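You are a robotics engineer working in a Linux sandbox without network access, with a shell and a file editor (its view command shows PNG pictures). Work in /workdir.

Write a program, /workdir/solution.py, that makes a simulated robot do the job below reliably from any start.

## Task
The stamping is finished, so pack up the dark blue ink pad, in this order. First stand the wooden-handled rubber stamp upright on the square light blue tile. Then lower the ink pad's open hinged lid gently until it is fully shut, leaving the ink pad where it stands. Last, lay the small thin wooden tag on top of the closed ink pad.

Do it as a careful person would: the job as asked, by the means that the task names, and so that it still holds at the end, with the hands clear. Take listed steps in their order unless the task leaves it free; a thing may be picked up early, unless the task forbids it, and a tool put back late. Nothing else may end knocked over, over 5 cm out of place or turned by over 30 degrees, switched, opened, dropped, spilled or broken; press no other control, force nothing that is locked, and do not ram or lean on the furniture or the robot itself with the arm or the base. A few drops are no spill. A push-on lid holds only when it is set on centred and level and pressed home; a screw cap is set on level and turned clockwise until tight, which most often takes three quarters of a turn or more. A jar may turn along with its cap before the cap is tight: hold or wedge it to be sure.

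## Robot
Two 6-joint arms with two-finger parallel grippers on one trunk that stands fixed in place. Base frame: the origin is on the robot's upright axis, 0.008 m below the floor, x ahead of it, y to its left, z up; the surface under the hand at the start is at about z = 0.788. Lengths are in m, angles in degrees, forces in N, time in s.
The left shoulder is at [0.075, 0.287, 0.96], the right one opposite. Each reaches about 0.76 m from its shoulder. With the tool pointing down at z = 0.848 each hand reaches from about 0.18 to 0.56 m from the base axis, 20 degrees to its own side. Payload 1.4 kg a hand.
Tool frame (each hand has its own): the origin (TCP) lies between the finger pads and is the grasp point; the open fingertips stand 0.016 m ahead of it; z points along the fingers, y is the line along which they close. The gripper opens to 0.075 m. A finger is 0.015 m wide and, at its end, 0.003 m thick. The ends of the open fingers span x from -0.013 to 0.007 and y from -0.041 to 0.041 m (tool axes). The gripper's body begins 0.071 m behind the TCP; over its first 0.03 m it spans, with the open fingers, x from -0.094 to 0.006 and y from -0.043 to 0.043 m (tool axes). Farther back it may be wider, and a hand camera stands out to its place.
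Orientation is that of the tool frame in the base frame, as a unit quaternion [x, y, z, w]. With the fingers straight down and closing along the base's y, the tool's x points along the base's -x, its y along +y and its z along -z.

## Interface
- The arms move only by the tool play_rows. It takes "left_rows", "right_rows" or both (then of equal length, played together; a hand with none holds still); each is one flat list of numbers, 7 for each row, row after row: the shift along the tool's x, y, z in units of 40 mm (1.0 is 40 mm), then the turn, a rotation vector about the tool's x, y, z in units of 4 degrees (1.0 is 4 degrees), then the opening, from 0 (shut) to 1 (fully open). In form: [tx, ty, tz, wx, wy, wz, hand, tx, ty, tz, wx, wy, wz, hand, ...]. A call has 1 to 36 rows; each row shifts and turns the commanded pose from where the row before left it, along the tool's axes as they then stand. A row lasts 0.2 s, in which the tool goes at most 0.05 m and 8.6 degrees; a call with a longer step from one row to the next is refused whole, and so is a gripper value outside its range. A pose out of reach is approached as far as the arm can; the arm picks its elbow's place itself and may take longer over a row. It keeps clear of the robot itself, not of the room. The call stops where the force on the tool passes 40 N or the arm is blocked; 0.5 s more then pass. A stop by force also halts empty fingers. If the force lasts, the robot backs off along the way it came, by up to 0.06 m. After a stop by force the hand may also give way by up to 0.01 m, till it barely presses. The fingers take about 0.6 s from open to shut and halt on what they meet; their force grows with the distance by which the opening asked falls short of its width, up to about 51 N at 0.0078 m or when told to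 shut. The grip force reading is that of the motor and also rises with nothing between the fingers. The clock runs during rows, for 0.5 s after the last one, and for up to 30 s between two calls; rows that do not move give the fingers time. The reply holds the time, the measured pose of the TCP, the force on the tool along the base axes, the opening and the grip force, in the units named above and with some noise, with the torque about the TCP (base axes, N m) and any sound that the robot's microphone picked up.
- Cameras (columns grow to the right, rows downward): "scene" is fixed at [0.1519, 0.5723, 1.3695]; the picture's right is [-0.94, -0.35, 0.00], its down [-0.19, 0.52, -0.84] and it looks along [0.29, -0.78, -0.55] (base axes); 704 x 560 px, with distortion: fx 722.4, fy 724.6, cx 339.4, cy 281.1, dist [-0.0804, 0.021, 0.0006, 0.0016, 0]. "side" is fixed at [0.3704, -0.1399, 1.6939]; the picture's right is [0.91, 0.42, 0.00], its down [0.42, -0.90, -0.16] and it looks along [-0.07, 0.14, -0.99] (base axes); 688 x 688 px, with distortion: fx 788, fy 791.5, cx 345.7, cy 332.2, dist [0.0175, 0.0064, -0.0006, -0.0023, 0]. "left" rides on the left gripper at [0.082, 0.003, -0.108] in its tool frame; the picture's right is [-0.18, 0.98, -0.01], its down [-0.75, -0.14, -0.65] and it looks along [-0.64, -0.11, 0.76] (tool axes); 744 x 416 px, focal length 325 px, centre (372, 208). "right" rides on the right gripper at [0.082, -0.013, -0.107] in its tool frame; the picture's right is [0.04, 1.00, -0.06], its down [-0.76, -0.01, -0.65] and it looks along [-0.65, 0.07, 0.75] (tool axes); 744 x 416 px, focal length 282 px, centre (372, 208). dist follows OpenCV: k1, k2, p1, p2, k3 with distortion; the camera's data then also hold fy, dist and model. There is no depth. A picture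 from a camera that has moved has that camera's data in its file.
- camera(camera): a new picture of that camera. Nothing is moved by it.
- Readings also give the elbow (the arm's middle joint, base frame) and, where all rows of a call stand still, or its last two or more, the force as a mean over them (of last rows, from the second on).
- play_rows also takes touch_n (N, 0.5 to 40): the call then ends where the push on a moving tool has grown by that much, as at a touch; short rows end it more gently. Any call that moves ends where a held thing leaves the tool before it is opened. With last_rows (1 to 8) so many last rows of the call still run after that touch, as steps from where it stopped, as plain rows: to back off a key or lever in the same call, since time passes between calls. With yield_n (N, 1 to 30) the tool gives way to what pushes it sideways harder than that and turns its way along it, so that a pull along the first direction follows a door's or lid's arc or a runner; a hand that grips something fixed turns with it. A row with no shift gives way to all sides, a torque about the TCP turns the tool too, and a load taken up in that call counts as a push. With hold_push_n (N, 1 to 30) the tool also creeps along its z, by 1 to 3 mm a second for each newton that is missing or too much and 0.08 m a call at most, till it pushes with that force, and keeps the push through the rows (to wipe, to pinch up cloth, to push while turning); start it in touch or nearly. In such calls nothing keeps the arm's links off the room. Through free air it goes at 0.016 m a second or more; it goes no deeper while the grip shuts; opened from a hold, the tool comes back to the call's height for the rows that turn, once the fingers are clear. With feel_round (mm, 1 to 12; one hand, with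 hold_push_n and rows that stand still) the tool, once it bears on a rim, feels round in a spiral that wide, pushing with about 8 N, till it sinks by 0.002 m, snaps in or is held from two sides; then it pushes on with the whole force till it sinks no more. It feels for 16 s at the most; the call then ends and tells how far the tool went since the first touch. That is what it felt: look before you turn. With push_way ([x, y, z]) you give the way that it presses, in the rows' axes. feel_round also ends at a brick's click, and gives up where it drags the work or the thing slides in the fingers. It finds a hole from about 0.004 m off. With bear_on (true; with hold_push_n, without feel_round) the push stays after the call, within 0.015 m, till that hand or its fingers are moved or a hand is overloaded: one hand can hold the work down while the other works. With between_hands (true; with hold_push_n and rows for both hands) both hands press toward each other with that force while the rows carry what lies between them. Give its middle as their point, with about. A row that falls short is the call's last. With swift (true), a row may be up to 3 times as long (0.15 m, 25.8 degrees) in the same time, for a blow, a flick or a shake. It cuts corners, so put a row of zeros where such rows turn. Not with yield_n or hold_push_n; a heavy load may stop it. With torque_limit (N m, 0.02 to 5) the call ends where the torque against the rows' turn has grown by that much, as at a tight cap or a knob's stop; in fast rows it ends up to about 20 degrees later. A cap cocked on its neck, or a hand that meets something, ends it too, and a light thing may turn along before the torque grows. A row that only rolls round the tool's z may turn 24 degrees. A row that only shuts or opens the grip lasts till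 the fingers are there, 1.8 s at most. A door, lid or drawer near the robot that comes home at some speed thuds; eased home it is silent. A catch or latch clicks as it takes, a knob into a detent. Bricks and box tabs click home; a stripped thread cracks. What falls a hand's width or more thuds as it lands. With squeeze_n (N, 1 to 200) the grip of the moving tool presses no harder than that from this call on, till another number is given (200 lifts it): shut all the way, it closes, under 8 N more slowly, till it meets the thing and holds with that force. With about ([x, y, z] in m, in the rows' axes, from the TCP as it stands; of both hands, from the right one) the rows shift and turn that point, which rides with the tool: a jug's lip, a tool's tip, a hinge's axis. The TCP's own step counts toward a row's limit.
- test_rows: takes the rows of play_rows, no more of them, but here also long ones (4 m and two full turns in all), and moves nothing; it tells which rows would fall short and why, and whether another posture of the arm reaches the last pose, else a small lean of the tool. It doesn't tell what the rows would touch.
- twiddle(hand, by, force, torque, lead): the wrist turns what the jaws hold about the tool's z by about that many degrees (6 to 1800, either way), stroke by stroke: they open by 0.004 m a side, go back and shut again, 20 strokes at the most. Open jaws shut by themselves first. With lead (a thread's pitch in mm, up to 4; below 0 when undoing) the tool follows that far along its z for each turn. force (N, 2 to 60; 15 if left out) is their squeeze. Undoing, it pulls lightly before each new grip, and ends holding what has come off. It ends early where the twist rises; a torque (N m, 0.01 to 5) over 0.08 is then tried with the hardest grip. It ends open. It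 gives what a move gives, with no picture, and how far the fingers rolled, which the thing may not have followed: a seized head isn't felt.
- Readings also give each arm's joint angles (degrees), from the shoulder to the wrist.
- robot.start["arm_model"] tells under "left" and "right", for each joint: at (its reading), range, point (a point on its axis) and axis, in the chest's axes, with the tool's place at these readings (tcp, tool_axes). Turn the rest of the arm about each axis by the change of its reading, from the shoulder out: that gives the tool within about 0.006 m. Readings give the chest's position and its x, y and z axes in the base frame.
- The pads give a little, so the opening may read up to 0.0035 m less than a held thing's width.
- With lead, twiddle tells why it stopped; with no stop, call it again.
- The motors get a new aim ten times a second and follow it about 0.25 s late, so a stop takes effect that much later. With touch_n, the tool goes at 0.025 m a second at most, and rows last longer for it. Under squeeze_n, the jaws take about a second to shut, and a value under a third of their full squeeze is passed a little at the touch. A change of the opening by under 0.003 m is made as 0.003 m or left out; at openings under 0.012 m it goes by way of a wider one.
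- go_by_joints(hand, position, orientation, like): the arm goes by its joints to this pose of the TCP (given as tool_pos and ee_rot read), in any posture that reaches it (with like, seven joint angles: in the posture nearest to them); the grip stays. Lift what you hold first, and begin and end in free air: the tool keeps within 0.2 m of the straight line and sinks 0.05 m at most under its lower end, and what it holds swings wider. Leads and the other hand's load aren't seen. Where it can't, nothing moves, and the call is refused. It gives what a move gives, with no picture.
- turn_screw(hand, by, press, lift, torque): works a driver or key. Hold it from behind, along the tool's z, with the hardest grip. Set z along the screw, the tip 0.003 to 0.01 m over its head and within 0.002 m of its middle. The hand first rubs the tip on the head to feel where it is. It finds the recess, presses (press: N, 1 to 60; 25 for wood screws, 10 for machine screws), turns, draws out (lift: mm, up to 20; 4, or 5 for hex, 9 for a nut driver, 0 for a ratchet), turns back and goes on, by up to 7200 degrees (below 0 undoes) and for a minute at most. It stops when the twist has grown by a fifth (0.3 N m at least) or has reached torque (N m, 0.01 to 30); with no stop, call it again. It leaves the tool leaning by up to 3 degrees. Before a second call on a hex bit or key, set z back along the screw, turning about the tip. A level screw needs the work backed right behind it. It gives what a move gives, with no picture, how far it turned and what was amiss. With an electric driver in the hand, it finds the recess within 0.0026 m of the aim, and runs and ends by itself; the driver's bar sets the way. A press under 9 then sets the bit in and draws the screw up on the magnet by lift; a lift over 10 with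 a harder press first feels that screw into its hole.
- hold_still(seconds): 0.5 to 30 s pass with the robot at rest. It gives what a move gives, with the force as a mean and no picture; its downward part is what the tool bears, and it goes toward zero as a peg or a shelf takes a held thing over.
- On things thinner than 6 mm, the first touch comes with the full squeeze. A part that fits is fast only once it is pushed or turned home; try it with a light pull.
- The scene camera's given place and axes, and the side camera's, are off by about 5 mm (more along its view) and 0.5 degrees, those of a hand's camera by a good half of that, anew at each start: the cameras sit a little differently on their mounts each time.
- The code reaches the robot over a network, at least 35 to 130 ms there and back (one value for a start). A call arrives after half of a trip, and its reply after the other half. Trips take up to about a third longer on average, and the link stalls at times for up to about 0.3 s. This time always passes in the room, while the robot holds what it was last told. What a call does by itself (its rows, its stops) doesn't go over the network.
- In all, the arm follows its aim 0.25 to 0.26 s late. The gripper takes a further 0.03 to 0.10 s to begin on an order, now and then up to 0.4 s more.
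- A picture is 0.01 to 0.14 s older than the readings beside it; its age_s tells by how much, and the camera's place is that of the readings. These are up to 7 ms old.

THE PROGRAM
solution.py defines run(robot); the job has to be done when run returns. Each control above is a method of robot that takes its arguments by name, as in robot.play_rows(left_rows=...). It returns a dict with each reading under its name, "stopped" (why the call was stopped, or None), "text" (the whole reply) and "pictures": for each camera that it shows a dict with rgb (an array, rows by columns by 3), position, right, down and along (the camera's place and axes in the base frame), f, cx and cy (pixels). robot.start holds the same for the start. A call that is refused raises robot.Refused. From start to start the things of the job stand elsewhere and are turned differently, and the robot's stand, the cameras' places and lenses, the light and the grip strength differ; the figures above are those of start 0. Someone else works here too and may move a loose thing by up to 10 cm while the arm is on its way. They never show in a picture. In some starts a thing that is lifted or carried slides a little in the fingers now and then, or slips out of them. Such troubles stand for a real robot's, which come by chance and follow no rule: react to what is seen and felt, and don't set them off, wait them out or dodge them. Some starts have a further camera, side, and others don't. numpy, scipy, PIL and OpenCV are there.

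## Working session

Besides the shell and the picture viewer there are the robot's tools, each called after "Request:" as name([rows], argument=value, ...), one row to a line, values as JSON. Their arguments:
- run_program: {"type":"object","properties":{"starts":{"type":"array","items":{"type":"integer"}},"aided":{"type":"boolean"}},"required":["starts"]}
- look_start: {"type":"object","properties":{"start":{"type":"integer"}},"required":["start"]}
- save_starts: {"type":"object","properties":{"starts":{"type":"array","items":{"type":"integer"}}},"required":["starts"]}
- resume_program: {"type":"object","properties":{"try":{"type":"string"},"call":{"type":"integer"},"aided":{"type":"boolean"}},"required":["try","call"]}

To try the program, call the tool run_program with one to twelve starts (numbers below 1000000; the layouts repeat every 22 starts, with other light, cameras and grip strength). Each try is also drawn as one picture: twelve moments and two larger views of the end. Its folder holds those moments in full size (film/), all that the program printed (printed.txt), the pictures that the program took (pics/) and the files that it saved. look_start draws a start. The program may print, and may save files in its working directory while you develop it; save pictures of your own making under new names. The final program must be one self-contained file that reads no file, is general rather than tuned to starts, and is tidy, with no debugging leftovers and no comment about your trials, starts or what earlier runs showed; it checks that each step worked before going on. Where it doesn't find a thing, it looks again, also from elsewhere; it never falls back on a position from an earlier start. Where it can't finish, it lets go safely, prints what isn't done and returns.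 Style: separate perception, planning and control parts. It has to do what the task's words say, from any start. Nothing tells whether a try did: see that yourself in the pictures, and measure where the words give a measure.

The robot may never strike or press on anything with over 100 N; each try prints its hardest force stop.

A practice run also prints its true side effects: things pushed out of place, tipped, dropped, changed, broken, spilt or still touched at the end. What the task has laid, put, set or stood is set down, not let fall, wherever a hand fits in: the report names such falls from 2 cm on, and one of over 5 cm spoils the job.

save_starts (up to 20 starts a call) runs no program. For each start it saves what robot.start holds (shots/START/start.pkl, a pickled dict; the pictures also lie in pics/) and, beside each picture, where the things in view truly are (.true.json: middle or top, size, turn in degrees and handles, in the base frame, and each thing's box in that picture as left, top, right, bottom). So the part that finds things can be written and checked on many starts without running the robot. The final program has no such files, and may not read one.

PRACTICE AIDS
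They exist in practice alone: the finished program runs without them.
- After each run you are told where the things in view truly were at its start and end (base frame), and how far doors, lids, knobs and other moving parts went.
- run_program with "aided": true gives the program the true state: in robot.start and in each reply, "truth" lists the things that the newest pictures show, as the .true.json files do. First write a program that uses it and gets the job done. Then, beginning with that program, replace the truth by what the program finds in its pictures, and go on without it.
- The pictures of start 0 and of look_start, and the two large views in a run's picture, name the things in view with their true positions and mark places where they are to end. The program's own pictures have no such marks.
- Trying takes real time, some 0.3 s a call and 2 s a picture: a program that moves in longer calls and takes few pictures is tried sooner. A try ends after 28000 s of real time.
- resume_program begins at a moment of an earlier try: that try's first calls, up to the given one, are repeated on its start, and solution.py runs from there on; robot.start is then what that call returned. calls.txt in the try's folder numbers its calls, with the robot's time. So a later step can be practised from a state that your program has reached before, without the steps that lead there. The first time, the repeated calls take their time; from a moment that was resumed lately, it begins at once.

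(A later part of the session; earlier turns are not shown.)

```bash
cd /workdir && cat src/p6_lid.py src/p7_arm.py
```

```text
# =============================================================================
# Planning: working the lid
# =============================================================================

UPRIGHT, ON_CATCH = 80.0, 3.0
PRELOAD = 0.016


@dataclass
class Clasp:
    """A shut hand bears on the pad's side: on the lid so far from the hinge or, with a radius below 0, on the base."""

    arm: object
    radius: float
    R: np.ndarray

    def inward(self, pad):
        return -self.arm.sign * pad.pose.R[:, 1]

    def wall(self, pad, lid):
        side = self.arm.sign * Pad.WIDTH / 2 * pad.size
        return pad.lid_frame(lid if self.radius > 0 else 180) @ (-self.radius, side, 0.0042)

    def pose(self, pad, lid, clear=0.0):
        tips, inward = FINGERTIPS @ self.R.T, self.inward(pad)
        touching = tips[np.argmax(tips @ inward)]
        off_table = max(0.0, touching[2] - tips[:, 2].min() - 0.0033)
        return Pose(self.wall(pad, lid) - touching - inward * clear + UP * off_table, self.R)


def squeezing(clasps, pad, lid, depth):
    """Poses in which two clasping hands press straight toward each other."""
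    return {mine.arm: mine.pose(pad, lid).shifted(unit(other.wall(pad, lid) - mine.wall(pad, lid)) * depth)
            for mine, other in (clasps, clasps[::-1])}


def best_clasp(space, pad, arm, radius):
    """The best clasp at this radius that touches with only a corner of the fingertips, and its cost."""
    bearing, options = arm.bearing(pad.pose @ (0.06, arm.sign * Pad.WIDTH / 2, 0)), []
    for yaw, tilt, roll in product((-10, 0, 10, 20, 30), (35, 43, 50, 55, 59, 62), (35, 50, 65)):
        clasp = Clasp(arm, radius, aimed(bearing - arm.sign * yaw, tilt, -arm.sign * roll))
        x, y, z = clasp.inward(pad) @ clasp.R
        pointed = min(x, abs(y), z - 0.17 * abs(y))
        overhang = (HAND_SKIN @ (x, y, z)).max()
        if pointed > 0.12 and overhang < 0.04:
            cost = strain(arm, [clasp.pose(pad, pad.lid, -0.008)]) + 4 * max(0.0, 0.4 - pointed) + 40 * max(0.0, overhang - 0.025)
            options.append((cost, clasp))
    return cheapest(options, lambda c: space.crowding([c.pose(pad, lid, 0.005) for lid in (pad.lid, 130, UPRIGHT)], 0.0))


def plan_clasps(scene, arms):
    """Two clasps that face each other and raise a lid that lies flat."""
    pad, space = scene[Pad], Space(scene, Pad)
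    choices = [[best_clasp(space, pad, arm, radius) for radius in (0.052, 0.042, 0.032, 0.022, -0.015)] for arm in arms]
    pairs = [(first_cost + second_cost + 0.07 / max(a.radius, b.radius) + 25 * abs(a.radius - b.radius), (a, b))
             for (first_cost, a), (second_cost, b) in product(*choices)
             if a and b and max(a.radius, b.radius) > 0 and abs(a.radius - b.radius) < 0.05]
    dbg('clasps', [['%.1f' % c[0] for c in h] for h in choices], pairs and [(c.radius, c.R[:, 2] * 100, c.R[:, 0] * 100, round(c.arm.room(c.pose(pad, pad.lid, -0.008)) * 1e3)) for c in min(pairs, key=lambda p: p[0])[1]])  #DBG
    if not pairs:
        raise Setback("the hands cannot reach the lid's sides")
    return min(pairs, key=lambda pair: pair[0])[1]


@dataclass
class Fork:
    """Open fingers lie loosely on both sides of the lid's lip: one tips it over, the other bears it down."""

    arm: object
    first_tilt: float
    last_tilt: float
    roll: float
    swing: float
    aside: float

    def place(self, pad, lid):
        """The tool's pose and opening when the lid has come down to this angle."""
        tilt = np.interp(lid, (25, 75), (self.last_tilt, self.first_tilt))
        overlap = np.interp(lid, (ON_CATCH, 12, 25), (0.001, 0.007, 0.011))
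        below = np.interp(lid, (45, 62, 90), (0.0, 0.006, 0.009))
        above = np.interp(lid, (30, 62), (0.012, 0.002)) + 0.006 * ramp(lid, pad.lid - 8, pad.lid)
        R = aimed(pad.yaw, tilt, self.roll)
        up, along = R[:, 1] * np.sign(R[2, 1]), R[:, 2]
        sin, cos = np.sin(np.radians(lid + tilt - 90)), np.cos(np.radians(lid + tilt - 90))
        depth = Pad.LID_DEPTH * sin + overlap / cos if sin > 0 else overlap
        high = above + (Pad.LID_DEPTH * cos if sin > 0 else (Pad.LID_DEPTH - depth * sin) / cos)
        low = min(0.0, (0.005 - depth * sin) / cos) - below
        lip = pad.lid_frame(lid) @ (-Pad.LID_LENGTH * pad.size, self.aside, 0)
        R = turn(up * np.radians(self.swing)) @ R
        tip = max((R @ (x, 0, TIP) for x in TIP_X), key=lambda corner: corner @ along)
        return Pose(lip + up * (high + low) / 2 + along * (depth + 0.001) - tip, R), high - low

    def waiting(self, pad):
        return backed(self.place(pad, pad.lid)[0], 0.045, 0.0)


def plan_fork(scene, arms):
    pad, space, options = scene[Pad], Space(scene, Pad), []
    for arm, first, last, roll, swing, aside in product(arms, range(20, 71, 8), (62, 66), (90, -90), (-15, 0, 10, 20, 30), (0, 0.028, -0.028)):
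        cost = first / 50 + (last - 62) / 20 + 0.1 * (roll < 0) + abs(swing - 10) / 50 + 8 * abs(aside)
        options.append((cost, Fork(arm, first, last, arm.sign * roll, -arm.sign * swing, aside)))

    def further(fork):
        poses = [fork.waiting(pad)] + [fork.place(pad, lid)[0] for lid in np.linspace(pad.lid, ON_CATCH, 5)]
        cost = strain(fork.arm, poses)
        return cost + space.crowding(poses + [backed(poses[-1], 0.015, 0.0)], 0.022) if np.isfinite(cost) else cost

    cost, fork = cheapest(options, further)
    dbg('fork %.2f' % cost, fork and (fork.arm.side, *list(vars(fork).values())[1:]))  #DBG
    if fork is None:
        raise Setback("no hand reaches the lid's lip")
    return fork


@dataclass
class Press:
    """Shut fingertips on the lid's top, near its lip."""

    arm: object
    R: np.ndarray
    aside: float

    def pose(self, pad):
        return tips_at(pad.lid_frame(np.clip(pad.lid, 0, 5)) @ (-0.058 * pad.size, self.aside, Pad.LID_DEPTH * pad.size), self.R)


def plan_press(scene, arms):
    pad, space, options = scene[Pad], Space(scene, Pad, Tag), []
    for arm, yaw, tilt, roll, aside in product(arms, (0, 25, -25), range(5, 62, 8), (0, 50, -50), (0, 0.02)):
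        press = Press(arm, aimed(arm.bearing(pad.foot) + yaw, tilt, roll), arm.sign * aside)
        poses = [press.pose(pad), backed(press.pose(pad), 0.02, 0.03)]
        options.append((tilt / 50 + (abs(yaw) + abs(roll)) / 150 + 10 * aside + strain(arm, poses), press))
    cost, press = cheapest(options, lambda p: space.crowding([p.pose(pad), backed(p.pose(pad), 0.02, 0.03)], 0.0))
    dbg('press %.2f' % cost, press and (press.arm.side, press.R[:, 2] * 100, press.R[:, 1] * 100, press.aside))  #DBG
    if press is None:
        raise Setback("no hand reaches the lid's top")
    return press
# =============================================================================
# Control: the arms
# =============================================================================


class Arm:
    """Moves one tool along true poses, making up for reading errors and the joints' friction."""

    STIFFNESS = np.array([80, 80, 80, 10, 10, 10])

    def __init__(self, robot, side):
        self.robot, self.side, self.reply = robot, side, robot.start
        self.sign = 1 if side == "left" else -1
        chest = Pose(robot.start["chest position"], np.transpose(robot.start["chest axes"]))
        self.chain = Chain(robot.start["arm_model"][side], chest)
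        self.error = ReadingError(self.chain)
        self.command = self.read
        self.pressing = None
        self.opening = 1.0
        self.squeeze = 200.0
        self.lag = np.radians([(-0.27, -1.1, -0.45, -0.3, -0.3, -0.35), (0.27, 0.8, 0.45, 0.3, 0.3, 0.35)])

    def value(self, name):
        return np.array(self.reply[f"{self.side}_{name}"], float)

    @property
    def angles(self):
        return np.radians(self.value("joint angles"))[Chain.USED]

    @property
    def read(self):
        return Pose(self.value("tool_pos"), Rotation.from_quat(self.value("ee_rot")).as_matrix())

    @property
    def pose(self):
        return self.error.true(self.angles)

    @property
    def gap(self):
        return float(self.value("finger_gap"))

    def bearing(self, point):
        """The heading from this arm's shoulder to the point."""
        return heading(point - self.chain.points[0])

    def room(self, pose):
        return self.error.angles(pose)[1]

    def led(self, poses, contact):
        """Commands for true poses, each joint led by the lag it has shown that way; also the last angles and runs."""
        path = [self.angles if self.pressing is None else self.pressing]
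        for pose in poses:
            wanted, room = self.error.angles(pose)
            if room < -0.006:
                raise Setback(f"the {self.side} arm cannot reach there")
            path.append(self.chain.within(wanted))
        rest = self.lag.mean(0)
        lead = np.clip(self.chain.inverse(self.command)[0] - path[0], *self.lag)
        commands, run = [], np.zeros(6)
        for before, wanted in zip(path, path[1:]):
            change = wanted - before
            run = np.where(run * change < 0, 0, run) + change
            aim = rest + (self.lag[1] - rest) * np.clip(run / np.radians(0.15), -1, 1)
            lead = lead + 0.7 * (aim - lead)
            commands.append(wanted + lead)
        if not contact:
            commands.append(path[-1] + rest)
        return [self.chain.forward(self.chain.within(q)) for q in commands], path[-1], run

    def follow(self, poses, gaps=None, **options):
        follow({self: poses}, gaps, **options)

    def line(self, *goals, **options):
        line({self: goals}, **options)

    def settle(self, goal, tolerance=0.0015):
        settle({self: goal}, tolerance)

    def travel(self, goal, **options):
        travel({self: goal}, **options)

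    def bear_down(self, unloaded, first, last):
        """Raise or ease the fingertips' push (N) by leading the joints from their unloaded commands, so that it stays upright."""
        per_newton = self.chain.torques(self.angles, self.read @ (0, 0, TIP), -UP) / self.STIFFNESS
        play({self: [self.chain.forward(self.chain.within(unloaded + per_newton * force)) for force in np.linspace(first, last, 5)[1:]]})

    def grip(self, gap, squeeze=None, rows=1):
        """Set the fingers, spreading the change over so many rows."""
        self.squeeze = squeeze or self.squeeze
        gaps = np.linspace(self.gap, gap, rows + 1)[1:]
        play({self: [self.command] * (rows + 1)}, np.r_[gaps, gap])


def play(commands, gaps=None, **options):
    """Send each arm's commanded poses as rows, in step with each other."""
    arms, steps = list(commands), []
    last = [arm.command for arm in arms]
    for index, goals in enumerate(zip(*commands.values())):
        count = max(len(between(a, b, 0.045, 8.0)) for a, b in zip(last, goals))
        opening = None if gaps is None else float(np.clip(gaps[min(index, len(gaps) - 1)] / FULL_GAP, 0, 1))
        steps += [([a.nudged(b.minus(a) * k / count) for a, b in zip(last, goals)], opening) for k in range(1, count + 1)]
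        last = goals
    for first in range(0, len(steps), 36):
        rows, ways = {}, {}
        for index, arm in enumerate(arms):
            numbers, way = [], [arm.command]
            for poses, opening in steps[first:first + 36]:
                arm.opening = arm.opening if opening is None else opening
                step = way[-1].inv() @ poses[index]
                numbers += [*step.p / 0.04, *np.degrees(turn_of(step.R)) / 4, arm.opening]
                way.append(poses[index])
            rows[f"{arm.side}_rows"], ways[arm] = [float(v) for v in numbers], way
        reply = arms[0].robot.play_rows(**rows, squeeze_n=min(arm.squeeze for arm in arms), **options)
        stopped, short = reply["stopped"], "short by" in reply["text"]
        for arm, way in ways.items():
            arm.reply, arm.command = reply, way[-1]
            dbg_move(arm, len(way) - 1, options)  #DBG
            if stopped or short:
                fine = [way[0]] + [p for a, b in zip(way, way[1:]) for p in between(a, b, 0.001, 0.5)]
                read = arm.read
                nearest = min(fine, key=lambda p: np.linalg.norm(p.minus(read) * np.repeat((1, 0.03), 3)))
                arm.command = nearest if stopped else read
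        if stopped or short:
            for arm in arms:
                arm.pressing = None
            raise Setback(f"a move was cut short: {stopped or 'out of reach'}")


def follow(poses, gaps=None, contact=False, **options):
    """Take each arm through its true poses, one row each; in contact the joints stay loaded at the end."""
    plans = {arm: arm.led(way, contact) for arm, way in poses.items()}
    play({arm: plan[0] for arm, plan in plans.items()}, gaps, **options)
    for arm, (_, wanted, run) in plans.items():
        arm.pressing = wanted if contact else None
        if not contact:
            arm.lag += 0.35 * np.clip(wanted - arm.angles, -0.005, 0.005) * (np.outer((-1, 1), run) > np.radians(0.5))
            arm.lag.sort(axis=0)
        dbg('   miss', arm.pose.minus(poses[arm][-1]) * np.repeat((1000, 57.3), 3), np.degrees(arm.angles - wanted), np.sign(run))  #DBG


def line(goals, step=0.02, **options):
    """Take each arm straight through its goals, at most step (m) in a row, easing off at the last."""
    ways = {}
    for arm, stations in goals.items():
        ends = [arm.pose if arm.pressing is None else arm.error.true(arm.pressing), *stations]
        way = ends[:1] + [p for a, b in zip(ends, ends[1:]) for p in between(a, b, step, min(7.0, step * 500))]
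        last = way[-1].minus(way[-2])
        ways[arm] = way[1:-1] + [way[-2].nudged(last * share) for share in (0.55, 0.87, 1.0)]
    rows = max(len(way) for way in ways.values())
    follow({arm: way + way[-1:] * (rows - len(way)) for arm, way in ways.items()}, **options)


def settle(goals, tolerance=0.0015):
    """Creep up on the goals until the tools are there."""
    for _ in range(2):
        off = {arm: [goal] for arm, goal in goals.items() if np.linalg.norm(arm.pose.p - goal.p) > tolerance}
        if off:
            line(off, step=0.004)
    if max(np.linalg.norm(arm.pose.p - goal.p) for arm, goal in goals.items()) > 0.007:
        raise Setback("a hand did not get to its place")


def travel(goals, **options):
    """Swing each arm by its joints to its goal, through free air."""
    ends = {arm: (arm.angles, arm.chain.within(arm.error.angles(goal)[0])) for arm, goal in goals.items()}
    rows = 2 + int(1.4 * max(len(between(arm.pose, goal, 0.04, 8.0)) for arm, goal in goals.items()))
    shares = (1 - np.cos(np.linspace(0, np.pi, rows + 1)[1:])) / 2
    follow({arm: [arm.error.true(a + (b - a) * s) for s in shares] for arm, (a, b) in ends.items()}, **options)
```

```bash
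cd /workdir && cat src/p2_shapes.py src/p2b_find.py
```

```text
# =============================================================================
# Perception: shapes of the things and fitting them to outlines
# =============================================================================

BLUE, WOOD = 1, -1


class Solid:
    """A convex piece of a thing, in the frame of its link."""

    def __init__(self, points, link=0):
        hull = ConvexHull(points)
        self.points = np.asarray(points, float)[hull.vertices]
        self.faces = np.unique(hull.equations.round(6), axis=0)
        self.triangles = np.asarray(points, float)[hull.simplices]
        self.link = link

    def surface(self, spacing):
        """Its corners and points spread over its faces."""
        shares = np.array([(a, b, 16 - a - b) for a in range(17) for b in range(17 - a)]) / 16
        points = np.vstack([self.points, *(shares @ self.triangles)])
        first = np.unique(np.round(points / spacing).astype(int), axis=0, return_index=True)[1]
        return points[np.union1d(first, np.arange(len(self.points)))]

    def entry(self, origin, directions, margin):
        """How far along each ray it enters the solid; inf where it misses."""
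        slope = directions @ self.faces[:, :3].T
        gap = margin - (self.faces[:, :3] @ origin + self.faces[:, 3])
        t = gap / np.where(np.abs(slope) < 1e-9, 1e-9, slope)
        enter = np.where(slope < 0, t, -np.inf).max(1)
        leave = np.where(slope >= 0, t, np.inf).min(1)
        return np.where((enter < leave) & (leave > 0), enter, np.inf)


def ring(length, width, z, radius=0.0, x=0.0):
    """Corners of a level rectangle, rounded by radius."""
    arcs = np.radians(np.linspace(0, 90, 4 if radius else 1))
    return [(x + sx * (length / 2 - radius + radius * np.cos(a)), sy * (width / 2 - radius + radius * np.sin(a)), z)
            for sx in (-1, 1) for sy in (-1, 1) for a in arcs]


def slab(length, width, low, high):
    return Solid(ring(length, width, low) + ring(length, width, high))


def turned(profile):
    arcs = np.radians(np.arange(0, 360, 22.5))
    return Solid([(r * np.cos(a), r * np.sin(a), z) for r, z in profile for a in arcs])


class Thing:
    """A thing's state: foot x, y, z, yaw, two leans, size factor and lid angle (radians).

    RESTING and HELD are how freely each of these may vary; BLOBS are the heights and the radius at which its colour shows.
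    """

    X, Y, Z, YAW, ROLL, PITCH, SIZE, LID = range(8)
    RESTING = (0.03, 0.03, 0, 0.5, 0, 0, 0.02, 0)
    HELD = (0.001, 0.001, 0.002, 0.05, 0.05, 0.05, 0, 0)
    LEAST_SUPPORT = 0.7

    def __init__(self, foot, yaw=0.0, size=1.0, lid=0.0, lean=(0.0, 0.0)):
        self.state = np.r_[foot, np.radians([yaw, *lean]), size, np.radians(lid)]
        self.support = self.colour = 0.0

    @property
    def foot(self):
        return self.state[:3].copy()

    @property
    def yaw(self):
        return float(np.degrees(self.state[self.YAW]))

    @property
    def size(self):
        return float(self.state[self.SIZE])

    @property
    def pose(self):
        return self.links(self.state)[0]

    def copy(self):
        twin = type(self)(self.foot)
        twin.state, twin.support = self.state.copy(), self.support
        return twin

    def put(self, pose):
        self.state[:3] = pose.p
        self.state[3:6] = Rotation.from_matrix(pose.R).as_euler("ZXY")
        return self

    def links(self, state):
        return [Pose(state[:3], turn((0, 0, state[3])) @ turn((state[4], 0, 0)) @ turn((0, state[5], 0)))]

    def placed(self, points, link, state=None):
        state = self.state if state is None else state
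        frames = self.links(state)
        if np.isscalar(link):
            return frames[link] @ (points * state[self.SIZE])
        return np.choose(link[:, None], [f @ (points * state[self.SIZE]) for f in frames])

    @property
    def middle(self):
        corners = np.vstack(self.corners())
        return (corners.min(0) + corners.max(0)) / 2

    @property
    def lean(self):
        return float(np.degrees(np.arccos(np.clip(self.pose.R[2, 2], -1, 1))))

    def covers(self, point, length, width):
        """Whether the point lies over a rectangle of this size round the thing's foot."""
        return bool((np.abs(self.pose.inv() @ point)[:2] < np.array([length, width]) * self.size / 2).all())

    @staticmethod
    def likeness(blue, green, light):
        """0 to 1: how much a colour is like the thing's; wood unless a kind says otherwise."""
        return ramp(1.5 * green - blue, 0.12, 0.32) * ramp(green, -0.14, -0.06) * ramp(green, 0.36, 0.26)

    def surface(self):
        return np.vstack([self.placed(s.surface(0.007), s.link) for s in self.solids])

    def corners(self):
        return [self.placed(s.points, s.link) for s in self.solids]

    def entry(self, origin, directions, margin=0.0, skip=None):
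        frames = self.links(self.state)
        nearest = np.full(len(directions), np.inf)
        for solid in self.solids:
            if solid is not skip:
                f = frames[solid.link]
                nearest = np.minimum(nearest, solid.entry((f.inv() @ origin) / self.size, directions @ f.R / self.size, margin))
        return nearest


class Tag(Thing):
    name, hue = "tag", WOOD
    LENGTH, WIDTH, THICK = 0.080, 0.050, 0.003
    solids = [slab(LENGTH, WIDTH, 0.001, THICK)]
    BLOBS = (((THICK,), 0.016),)

    @classmethod
    def postures(cls):
        return [cls((0, 0, 0), yaw) for yaw in range(0, 180, 15)]


class Tile(Thing):
    name, hue = "tile", BLUE
    SIDE, THICK = 0.072, 0.0058
    RESTING = (0.03, 0.03, 0, 0.5, 0, 0, 0.05, 0)
    LEAST_SUPPORT = 0.45
    solids = [slab(SIDE, SIDE, 0.0005, THICK)]
    BLOBS = (((THICK,), 0.02),)

    @classmethod
    def postures(cls):
        return [cls((0, 0, 0), yaw) for yaw in range(0, 90, 15)]

    @staticmethod
    def likeness(blue, green, light):
        return ramp(blue, 0.06, 0.26) * ramp(green, -0.11, -0.06) * ramp(light, -0.8, -0.5)


class Stamp(Thing):
    """Its block is long along y."""

    name, hue = "stamp", WOOD
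    LENGTH, WIDTH, BLOCK, KNOB, KNOB_RADIUS, HEIGHT = 0.058, 0.0255, 0.0175, 0.0555, 0.0134, 0.069
    solids = [slab(WIDTH, LENGTH, 0.004, BLOCK),
              turned([(0.0068, BLOCK), (0.0068, 0.038)]),
              turned([(0.0068, 0.038), (0.0128, 0.051), (0.0134, 0.056), (0.0115, 0.062), (0.009, 0.0665), (0.003, HEIGHT)])]
    BLOBS = (((0.012, 0.024, 0.04, 0.052, 0.06), 0.008), ((0.012, 0.022), 0.012))

    @classmethod
    def postures(cls):
        """Upright, or lying on its block's long side."""
        return ([cls((0, 0, 0), yaw) for yaw in range(0, 180, 20)]
                + [cls((0, 0, cls.WIDTH / 2), yaw, lean=(0, 90)) for yaw in range(0, 360, 20)])


class Pad(Thing):
    """Its x points to the hinge; the lid's frame lies on the hinge, level when shut."""

    name, hue = "ink pad", BLUE
    DEPTH, WIDTH, FELT, TOP = 0.070, 0.109, 0.0137, 0.0157
    HINGE = np.array([0.0366, 0.0, 0.008])
    LID_LENGTH, LID_DEPTH = 0.0716, 0.0077
    RESTING = (0.03, 0.03, 0, 0.5, 0, 0, 0.02, 1.0)
    solids = [slab(DEPTH, WIDTH, 0.0, 0.0078), slab(0.063, 0.101, 0.007, FELT),
              Solid(ring(DEPTH, WIDTH, 0.0003, 0.0096, -HINGE[0]) + ring(DEPTH, WIDTH, 0.0057, 0.0096, -HINGE[0])
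                    + ring(DEPTH - 0.004, WIDTH - 0.004, LID_DEPTH, 0.0076, -HINGE[0]), link=1)]
    BLOBS = (((0.008,), 0.03), ((0.008,), 0.055))

    @classmethod
    def postures(cls):
        return [cls((0, 0, 0), yaw, lid=lid) for lid in (2, 90, 180) for yaw in range(-75, 76, 15)]

    @staticmethod
    def likeness(blue, green, light):
        return ramp(blue, 0.15, 0.35) * ramp(green, -0.02, -0.08)

    @property
    def lid(self):
        return float(np.degrees(self.state[self.LID]))

    @lid.setter
    def lid(self, degrees):
        self.state[self.LID] = np.radians(degrees)

    def links(self, state):
        base = super().links(state)[0]
        return [base, base @ Pose(self.HINGE * state[self.SIZE], turn((0, state[self.LID], 0)))]

    def lid_frame(self, degrees):
        return self.pose @ Pose(self.HINGE * self.size, about("y", degrees))


def outline(thing, view, others=(), spacing=3.0):
    """Points of the thing's visible outline: in link frames, their links, pixels and outward normals."""
    found = []
    for solid, corners in zip(thing.solids, thing.corners()):
        if ((corners - view.pose.p) @ view.pose.R[:, 2]).min() < 0.01:
            continue
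        flat = view.project(corners)
        first = cv2.convexHull(flat.astype(np.float32), returnPoints=False).ravel()
        second = np.roll(first, -1)
        sides = flat[second] - flat[first]
        ends = np.r_[0, np.cumsum(np.linalg.norm(sides, axis=1))]
        along = np.arange(spacing / 2, ends[-1], max(spacing, ends[-1] / 160))
        side = np.searchsorted(ends, along) - 1
        share = ((along - ends[side]) / np.diff(ends)[side])[:, None]
        local = solid.points[first[side]] * (1 - share) + solid.points[second[side]] * share
        world = thing.placed(local, solid.link)
        pixels = view.project(world)
        normals = unit(sides[side] @ np.array([[0, -1], [1, 0]]))
        normals *= np.sign(((pixels - flat.mean(0)) * normals).sum(1))[:, None]
        rays = world - view.pose.p
        keep = view.shows(pixels, 4) & np.isinf(thing.entry(view.pose.p, rays, 0.0005, solid))
        for other in others:
            entry = other.entry(view.pose.p, rays, 0.001)
            keep &= np.isinf(entry) if other.hue == thing.hue else entry > 0.985
        found.append((local[keep], np.full(keep.sum(), solid.link), pixels[keep], normals[keep]))
    if not found:
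        return np.zeros((0, 3)), np.zeros(0, int), np.zeros((0, 2)), np.zeros((0, 2))
    return [np.concatenate(part) for part in zip(*found)]


def blueness(rgb):
    return np.log((rgb[..., 2] + 12) / (rgb[..., 0] + 12))


def find_edges(view, pixels, normals, reach, feature, least, off_robot=True):
    """Offsets along the normals at which the feature falls off, and which of them are clear."""
    step, side = 0.5, 7
    offsets = np.arange(-np.ceil(reach) - side * step, np.ceil(reach) + side * step + 0.01, step)
    probes = pixels[:, None] + normals[:, None] * offsets[None, :, None]
    across = normals[:, None, ::-1] * [1, -1]
    rgb = sum(view.colours(probes + across * k) for k in (-1, 0, 1)) / 3
    total = np.cumsum(feature(rgb), 1)
    drop = (2 * total[:, side:-side] - total[:, :-2 * side] - total[:, 2 * side:]) / side
    if off_robot:
        drop *= view.shows(probes[:, side:-side], 3)
    best = np.argmax(drop * (1 - 0.3 * (offsets[side:-side] / np.ceil(reach)) ** 2), 1)
    rows = np.arange(len(pixels))
    clear = drop[rows, best] > least
    best += side
    contrast = unit(rgb[rows, best - 5] - rgb[rows, best + 5])
    slope = -gaussian_filter1d((rgb * contrast[:, None]).sum(-1), 1.0, axis=1, order=1)
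    near = np.abs(np.arange(len(offsets))[None] - best[:, None]) <= 3
    best = np.argmax(np.where(near, slope, -np.inf), 1)
    fine = np.clip(peak_offset(slope[rows, best - 1], slope[rows, best], slope[rows, best + 1]), -1, 1)
    return offsets[best] + fine * step, clear


def fit_outline(thing, views, others=(), freedom=None, pivot=None):
    """A copy of the thing moved onto its edges in the views; support is the share of outline that fits.

    A held thing turns about the pivot, where the fingers have it.
    """
    thing = thing.copy()
    thing.support = 0.0
    doubt = np.array(thing.RESTING if freedom is None else freedom, float)
    loose = np.flatnonzero(doubt)
    guess = thing.state.copy()

    def state_of(x):
        state = guess.copy()
        state[loose] += x * doubt[loose]
        if pivot is not None:
            state[:3] += pivot - guess[:3] - thing.links(state)[0].R @ (thing.links(guess)[0].inv() @ pivot)
        return state

    for reach in (0.012, 0.008, 0.005, 0.003, 0.002):
        edges, expected = [], 0
        for view in views:
            local, link, pixels, normals = outline(thing, view, others)
            if len(pixels) < 6:
                continue
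            scale = view.focal[0] / np.linalg.norm(thing.foot - view.pose.p)
            offset, clear = find_edges(view, pixels, normals, np.clip(reach * scale, 2.5, 40), lambda rgb: thing.hue * blueness(rgb), 0.05)
            targets = pixels + normals * offset[:, None]
            edges.append((view, local[clear], link[clear], targets[clear], normals[clear] / max(1.0, 0.0008 * scale)))
            expected += len(pixels)
        if sum(len(e[1]) for e in edges) < 12:
            thing.support = 0.0
            return thing

        def misfit(x):
            state = state_of(x)
            return np.concatenate([((v.project(thing.placed(local, link, state)) - target) * normals).sum(1)
                                   for v, local, link, target, normals in edges])

        x = robust_fit(misfit, (thing.state - guess)[loose] / doubt[loose], max(0.7, reach * 250), 0.3, 4)
        thing.state = state_of(x)
        thing.support = float((np.abs(misfit(x)) < 1.5).sum() / expected)
        thing.res = misfit(x)  #DBG
    return thing
def likely_spots(kind, views, z, count):
    """The places on the table over which the views agree best on the kind's colour."""
    cell, spots = 0.004, []
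    for levels, radius in kind.BLOBS:
        total, seen = 0.0, 0.5
        for level in levels:
            grid = level_grid(*WORK_AREA, z + level, cell)
            for view in views:
                pixels = view.project(grid)
                shown = view.shows(pixels)
                total, seen = total + kind.likeness(*view.tints(pixels)) * shown, seen + shown
        near, far = [cv2.GaussianBlur((total / seen).astype(np.float32), (0, 0), k * radius / cell) for k in (1, 2.5)]
        score = near - 0.7 * far
        peaks = (score == cv2.dilate(score, np.ones((9, 9), np.uint8))) & (score > 0.06)
        spots += zip(score[peaks], grid[peaks][:, :2])
    kept = []
    for _, spot in sorted(spots, key=lambda s: -s[0]):
        if all(np.linalg.norm(spot - other) > 0.015 for other in kept):
            kept.append(spot)
    return kept[:count]


def contrast(thing, views, others, shifts, depth):
    """For each shift of the thing: by how much its colour is stronger just inside its outline than outside."""
    total, weight = np.zeros(len(shifts)), 0.3
    for view in views:
        local, link, _, normals = outline(thing, view, others, spacing=8.0)
        if len(local) < 6:
            continue
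        pixels = view.project(thing.placed(local, link) + shifts[:, None])
        step = normals * depth * view.focal[0] / np.linalg.norm(thing.foot - view.pose.p)
        inside, outside = [np.mean([thing.likeness(*view.tints(pixels + step * k * side)) for k in (0.4, 1)], (0, 2)) for side in (-1, 1)]
        share = min(1.0, len(local) / 20)
        total, weight = total + share * (inside - outside), weight + share
    return total / weight


def confirmed(thing, views, others, freedom=None, pivot=None):
    """The thing fitted to the views, or None where they do not show it there."""
    thing = fit_outline(thing, views, others, freedom, pivot)
    if thing.support < thing.LEAST_SUPPORT or abs(thing.size - 1) > 0.13:
        return None
    thing.colour = contrast(thing, views, others, np.zeros((1, 3)), 0.004)[0]
    return thing if thing.colour > 0.2 else None


def search(kind, views, others, ground, hints=()):
    """Look for a thing of this kind at the hints, then all over the table; ground gives the height that bears it at a place."""
    shifts = level_grid((-0.021, -0.021), (0.022, 0.022), 0.0, 0.006).reshape(-1, 3)
    best = None
    for spot in [hint[:2] for hint in hints] + likely_spots(kind, views, ground(np.zeros(3)), 7):
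        guesses = []
        for guess in kind.postures():
            guess.state[:3] += np.r_[spot - guess.middle[:2], ground(np.r_[spot, 0])]
            scores = contrast(guess, views, others, shifts, 0.008)
            guess.state[:3] += shifts[np.argmax(scores)]
            guesses.append((scores.max(), guess))
        guesses.sort(key=lambda g: -g[0])
        for score, guess in guesses[:3]:
            found = confirmed(guess, views, others) if score > 0.12 else None
            if found and (best is None or found.support + found.colour > best.support + best.colour):
                best = found
        if best and best.support > min(0.9, kind.LEAST_SUPPORT + 0.25):
            break
    return best


class Table:
    """The table top's extent, from spots of it that several cameras have matched."""

    def __init__(self, spots):
        spots = spots[:, :2]
        spots = spots[cKDTree(spots).query(spots, 8)[0][:, -1] < 0.03]
        self.edges = ConvexHull(np.vstack([spots, spots + (0.5, 0)])).equations

    def depth(self, points):
        """How far inside its edges the points lie."""
        return -(points[..., :2] @ self.edges[:, :2].T + self.edges[:, 2]).max(-1)


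def find_clutter(views, things, table, z):
    """Points that fill whatever else stands on the table: columns that all views show in a colour unlike the table's."""
    grid = level_grid(*WORK_AREA, z, 0.007)
    heights = np.arange(0.01, 0.14, 0.01)
    total, seen = np.zeros((2, len(heights)) + grid.shape[:2], np.float32)
    for view in views:
        unknown = view.free.copy()
        for corners in (c for thing in things for c in thing.corners()):
            blot(view, unknown, corners, 3)
        for k, height in enumerate(heights):
            pixels = view.project(grid + UP * height)
            blue, green, light = view.tints(pixels)
            shown = view.shows(pixels, mask=unknown)
            total[k] += shown * ramp(np.hypot(blue, 1.5 * green) - 0.2 * light, 0.12, 0.26)
            seen[k] += shown
    odd = gaussian_filter(total, 0.8) / (gaussian_filter(seen, 0.8) + 0.3)
    gain = np.cumsum(odd - 0.68, 0)
    tops = np.where((gain.max(0) > 0.1) & (gain[1] > -0.2), heights[gain.argmax(0)], 0).astype(np.float32)
    tops = cv2.medianBlur(tops, 5)
    _, labels, blobs, _ = cv2.connectedComponentsWithStats((tops > 0.035).astype(np.uint8))
    tops[blobs[labels, cv2.CC_STAT_AREA] < 12] = 0
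    tops[table.depth(grid) < 0.03] = 0
    return np.vstack([grid[tops > max(height - 0.005, 0.035)] + UP * height for height in heights])
```

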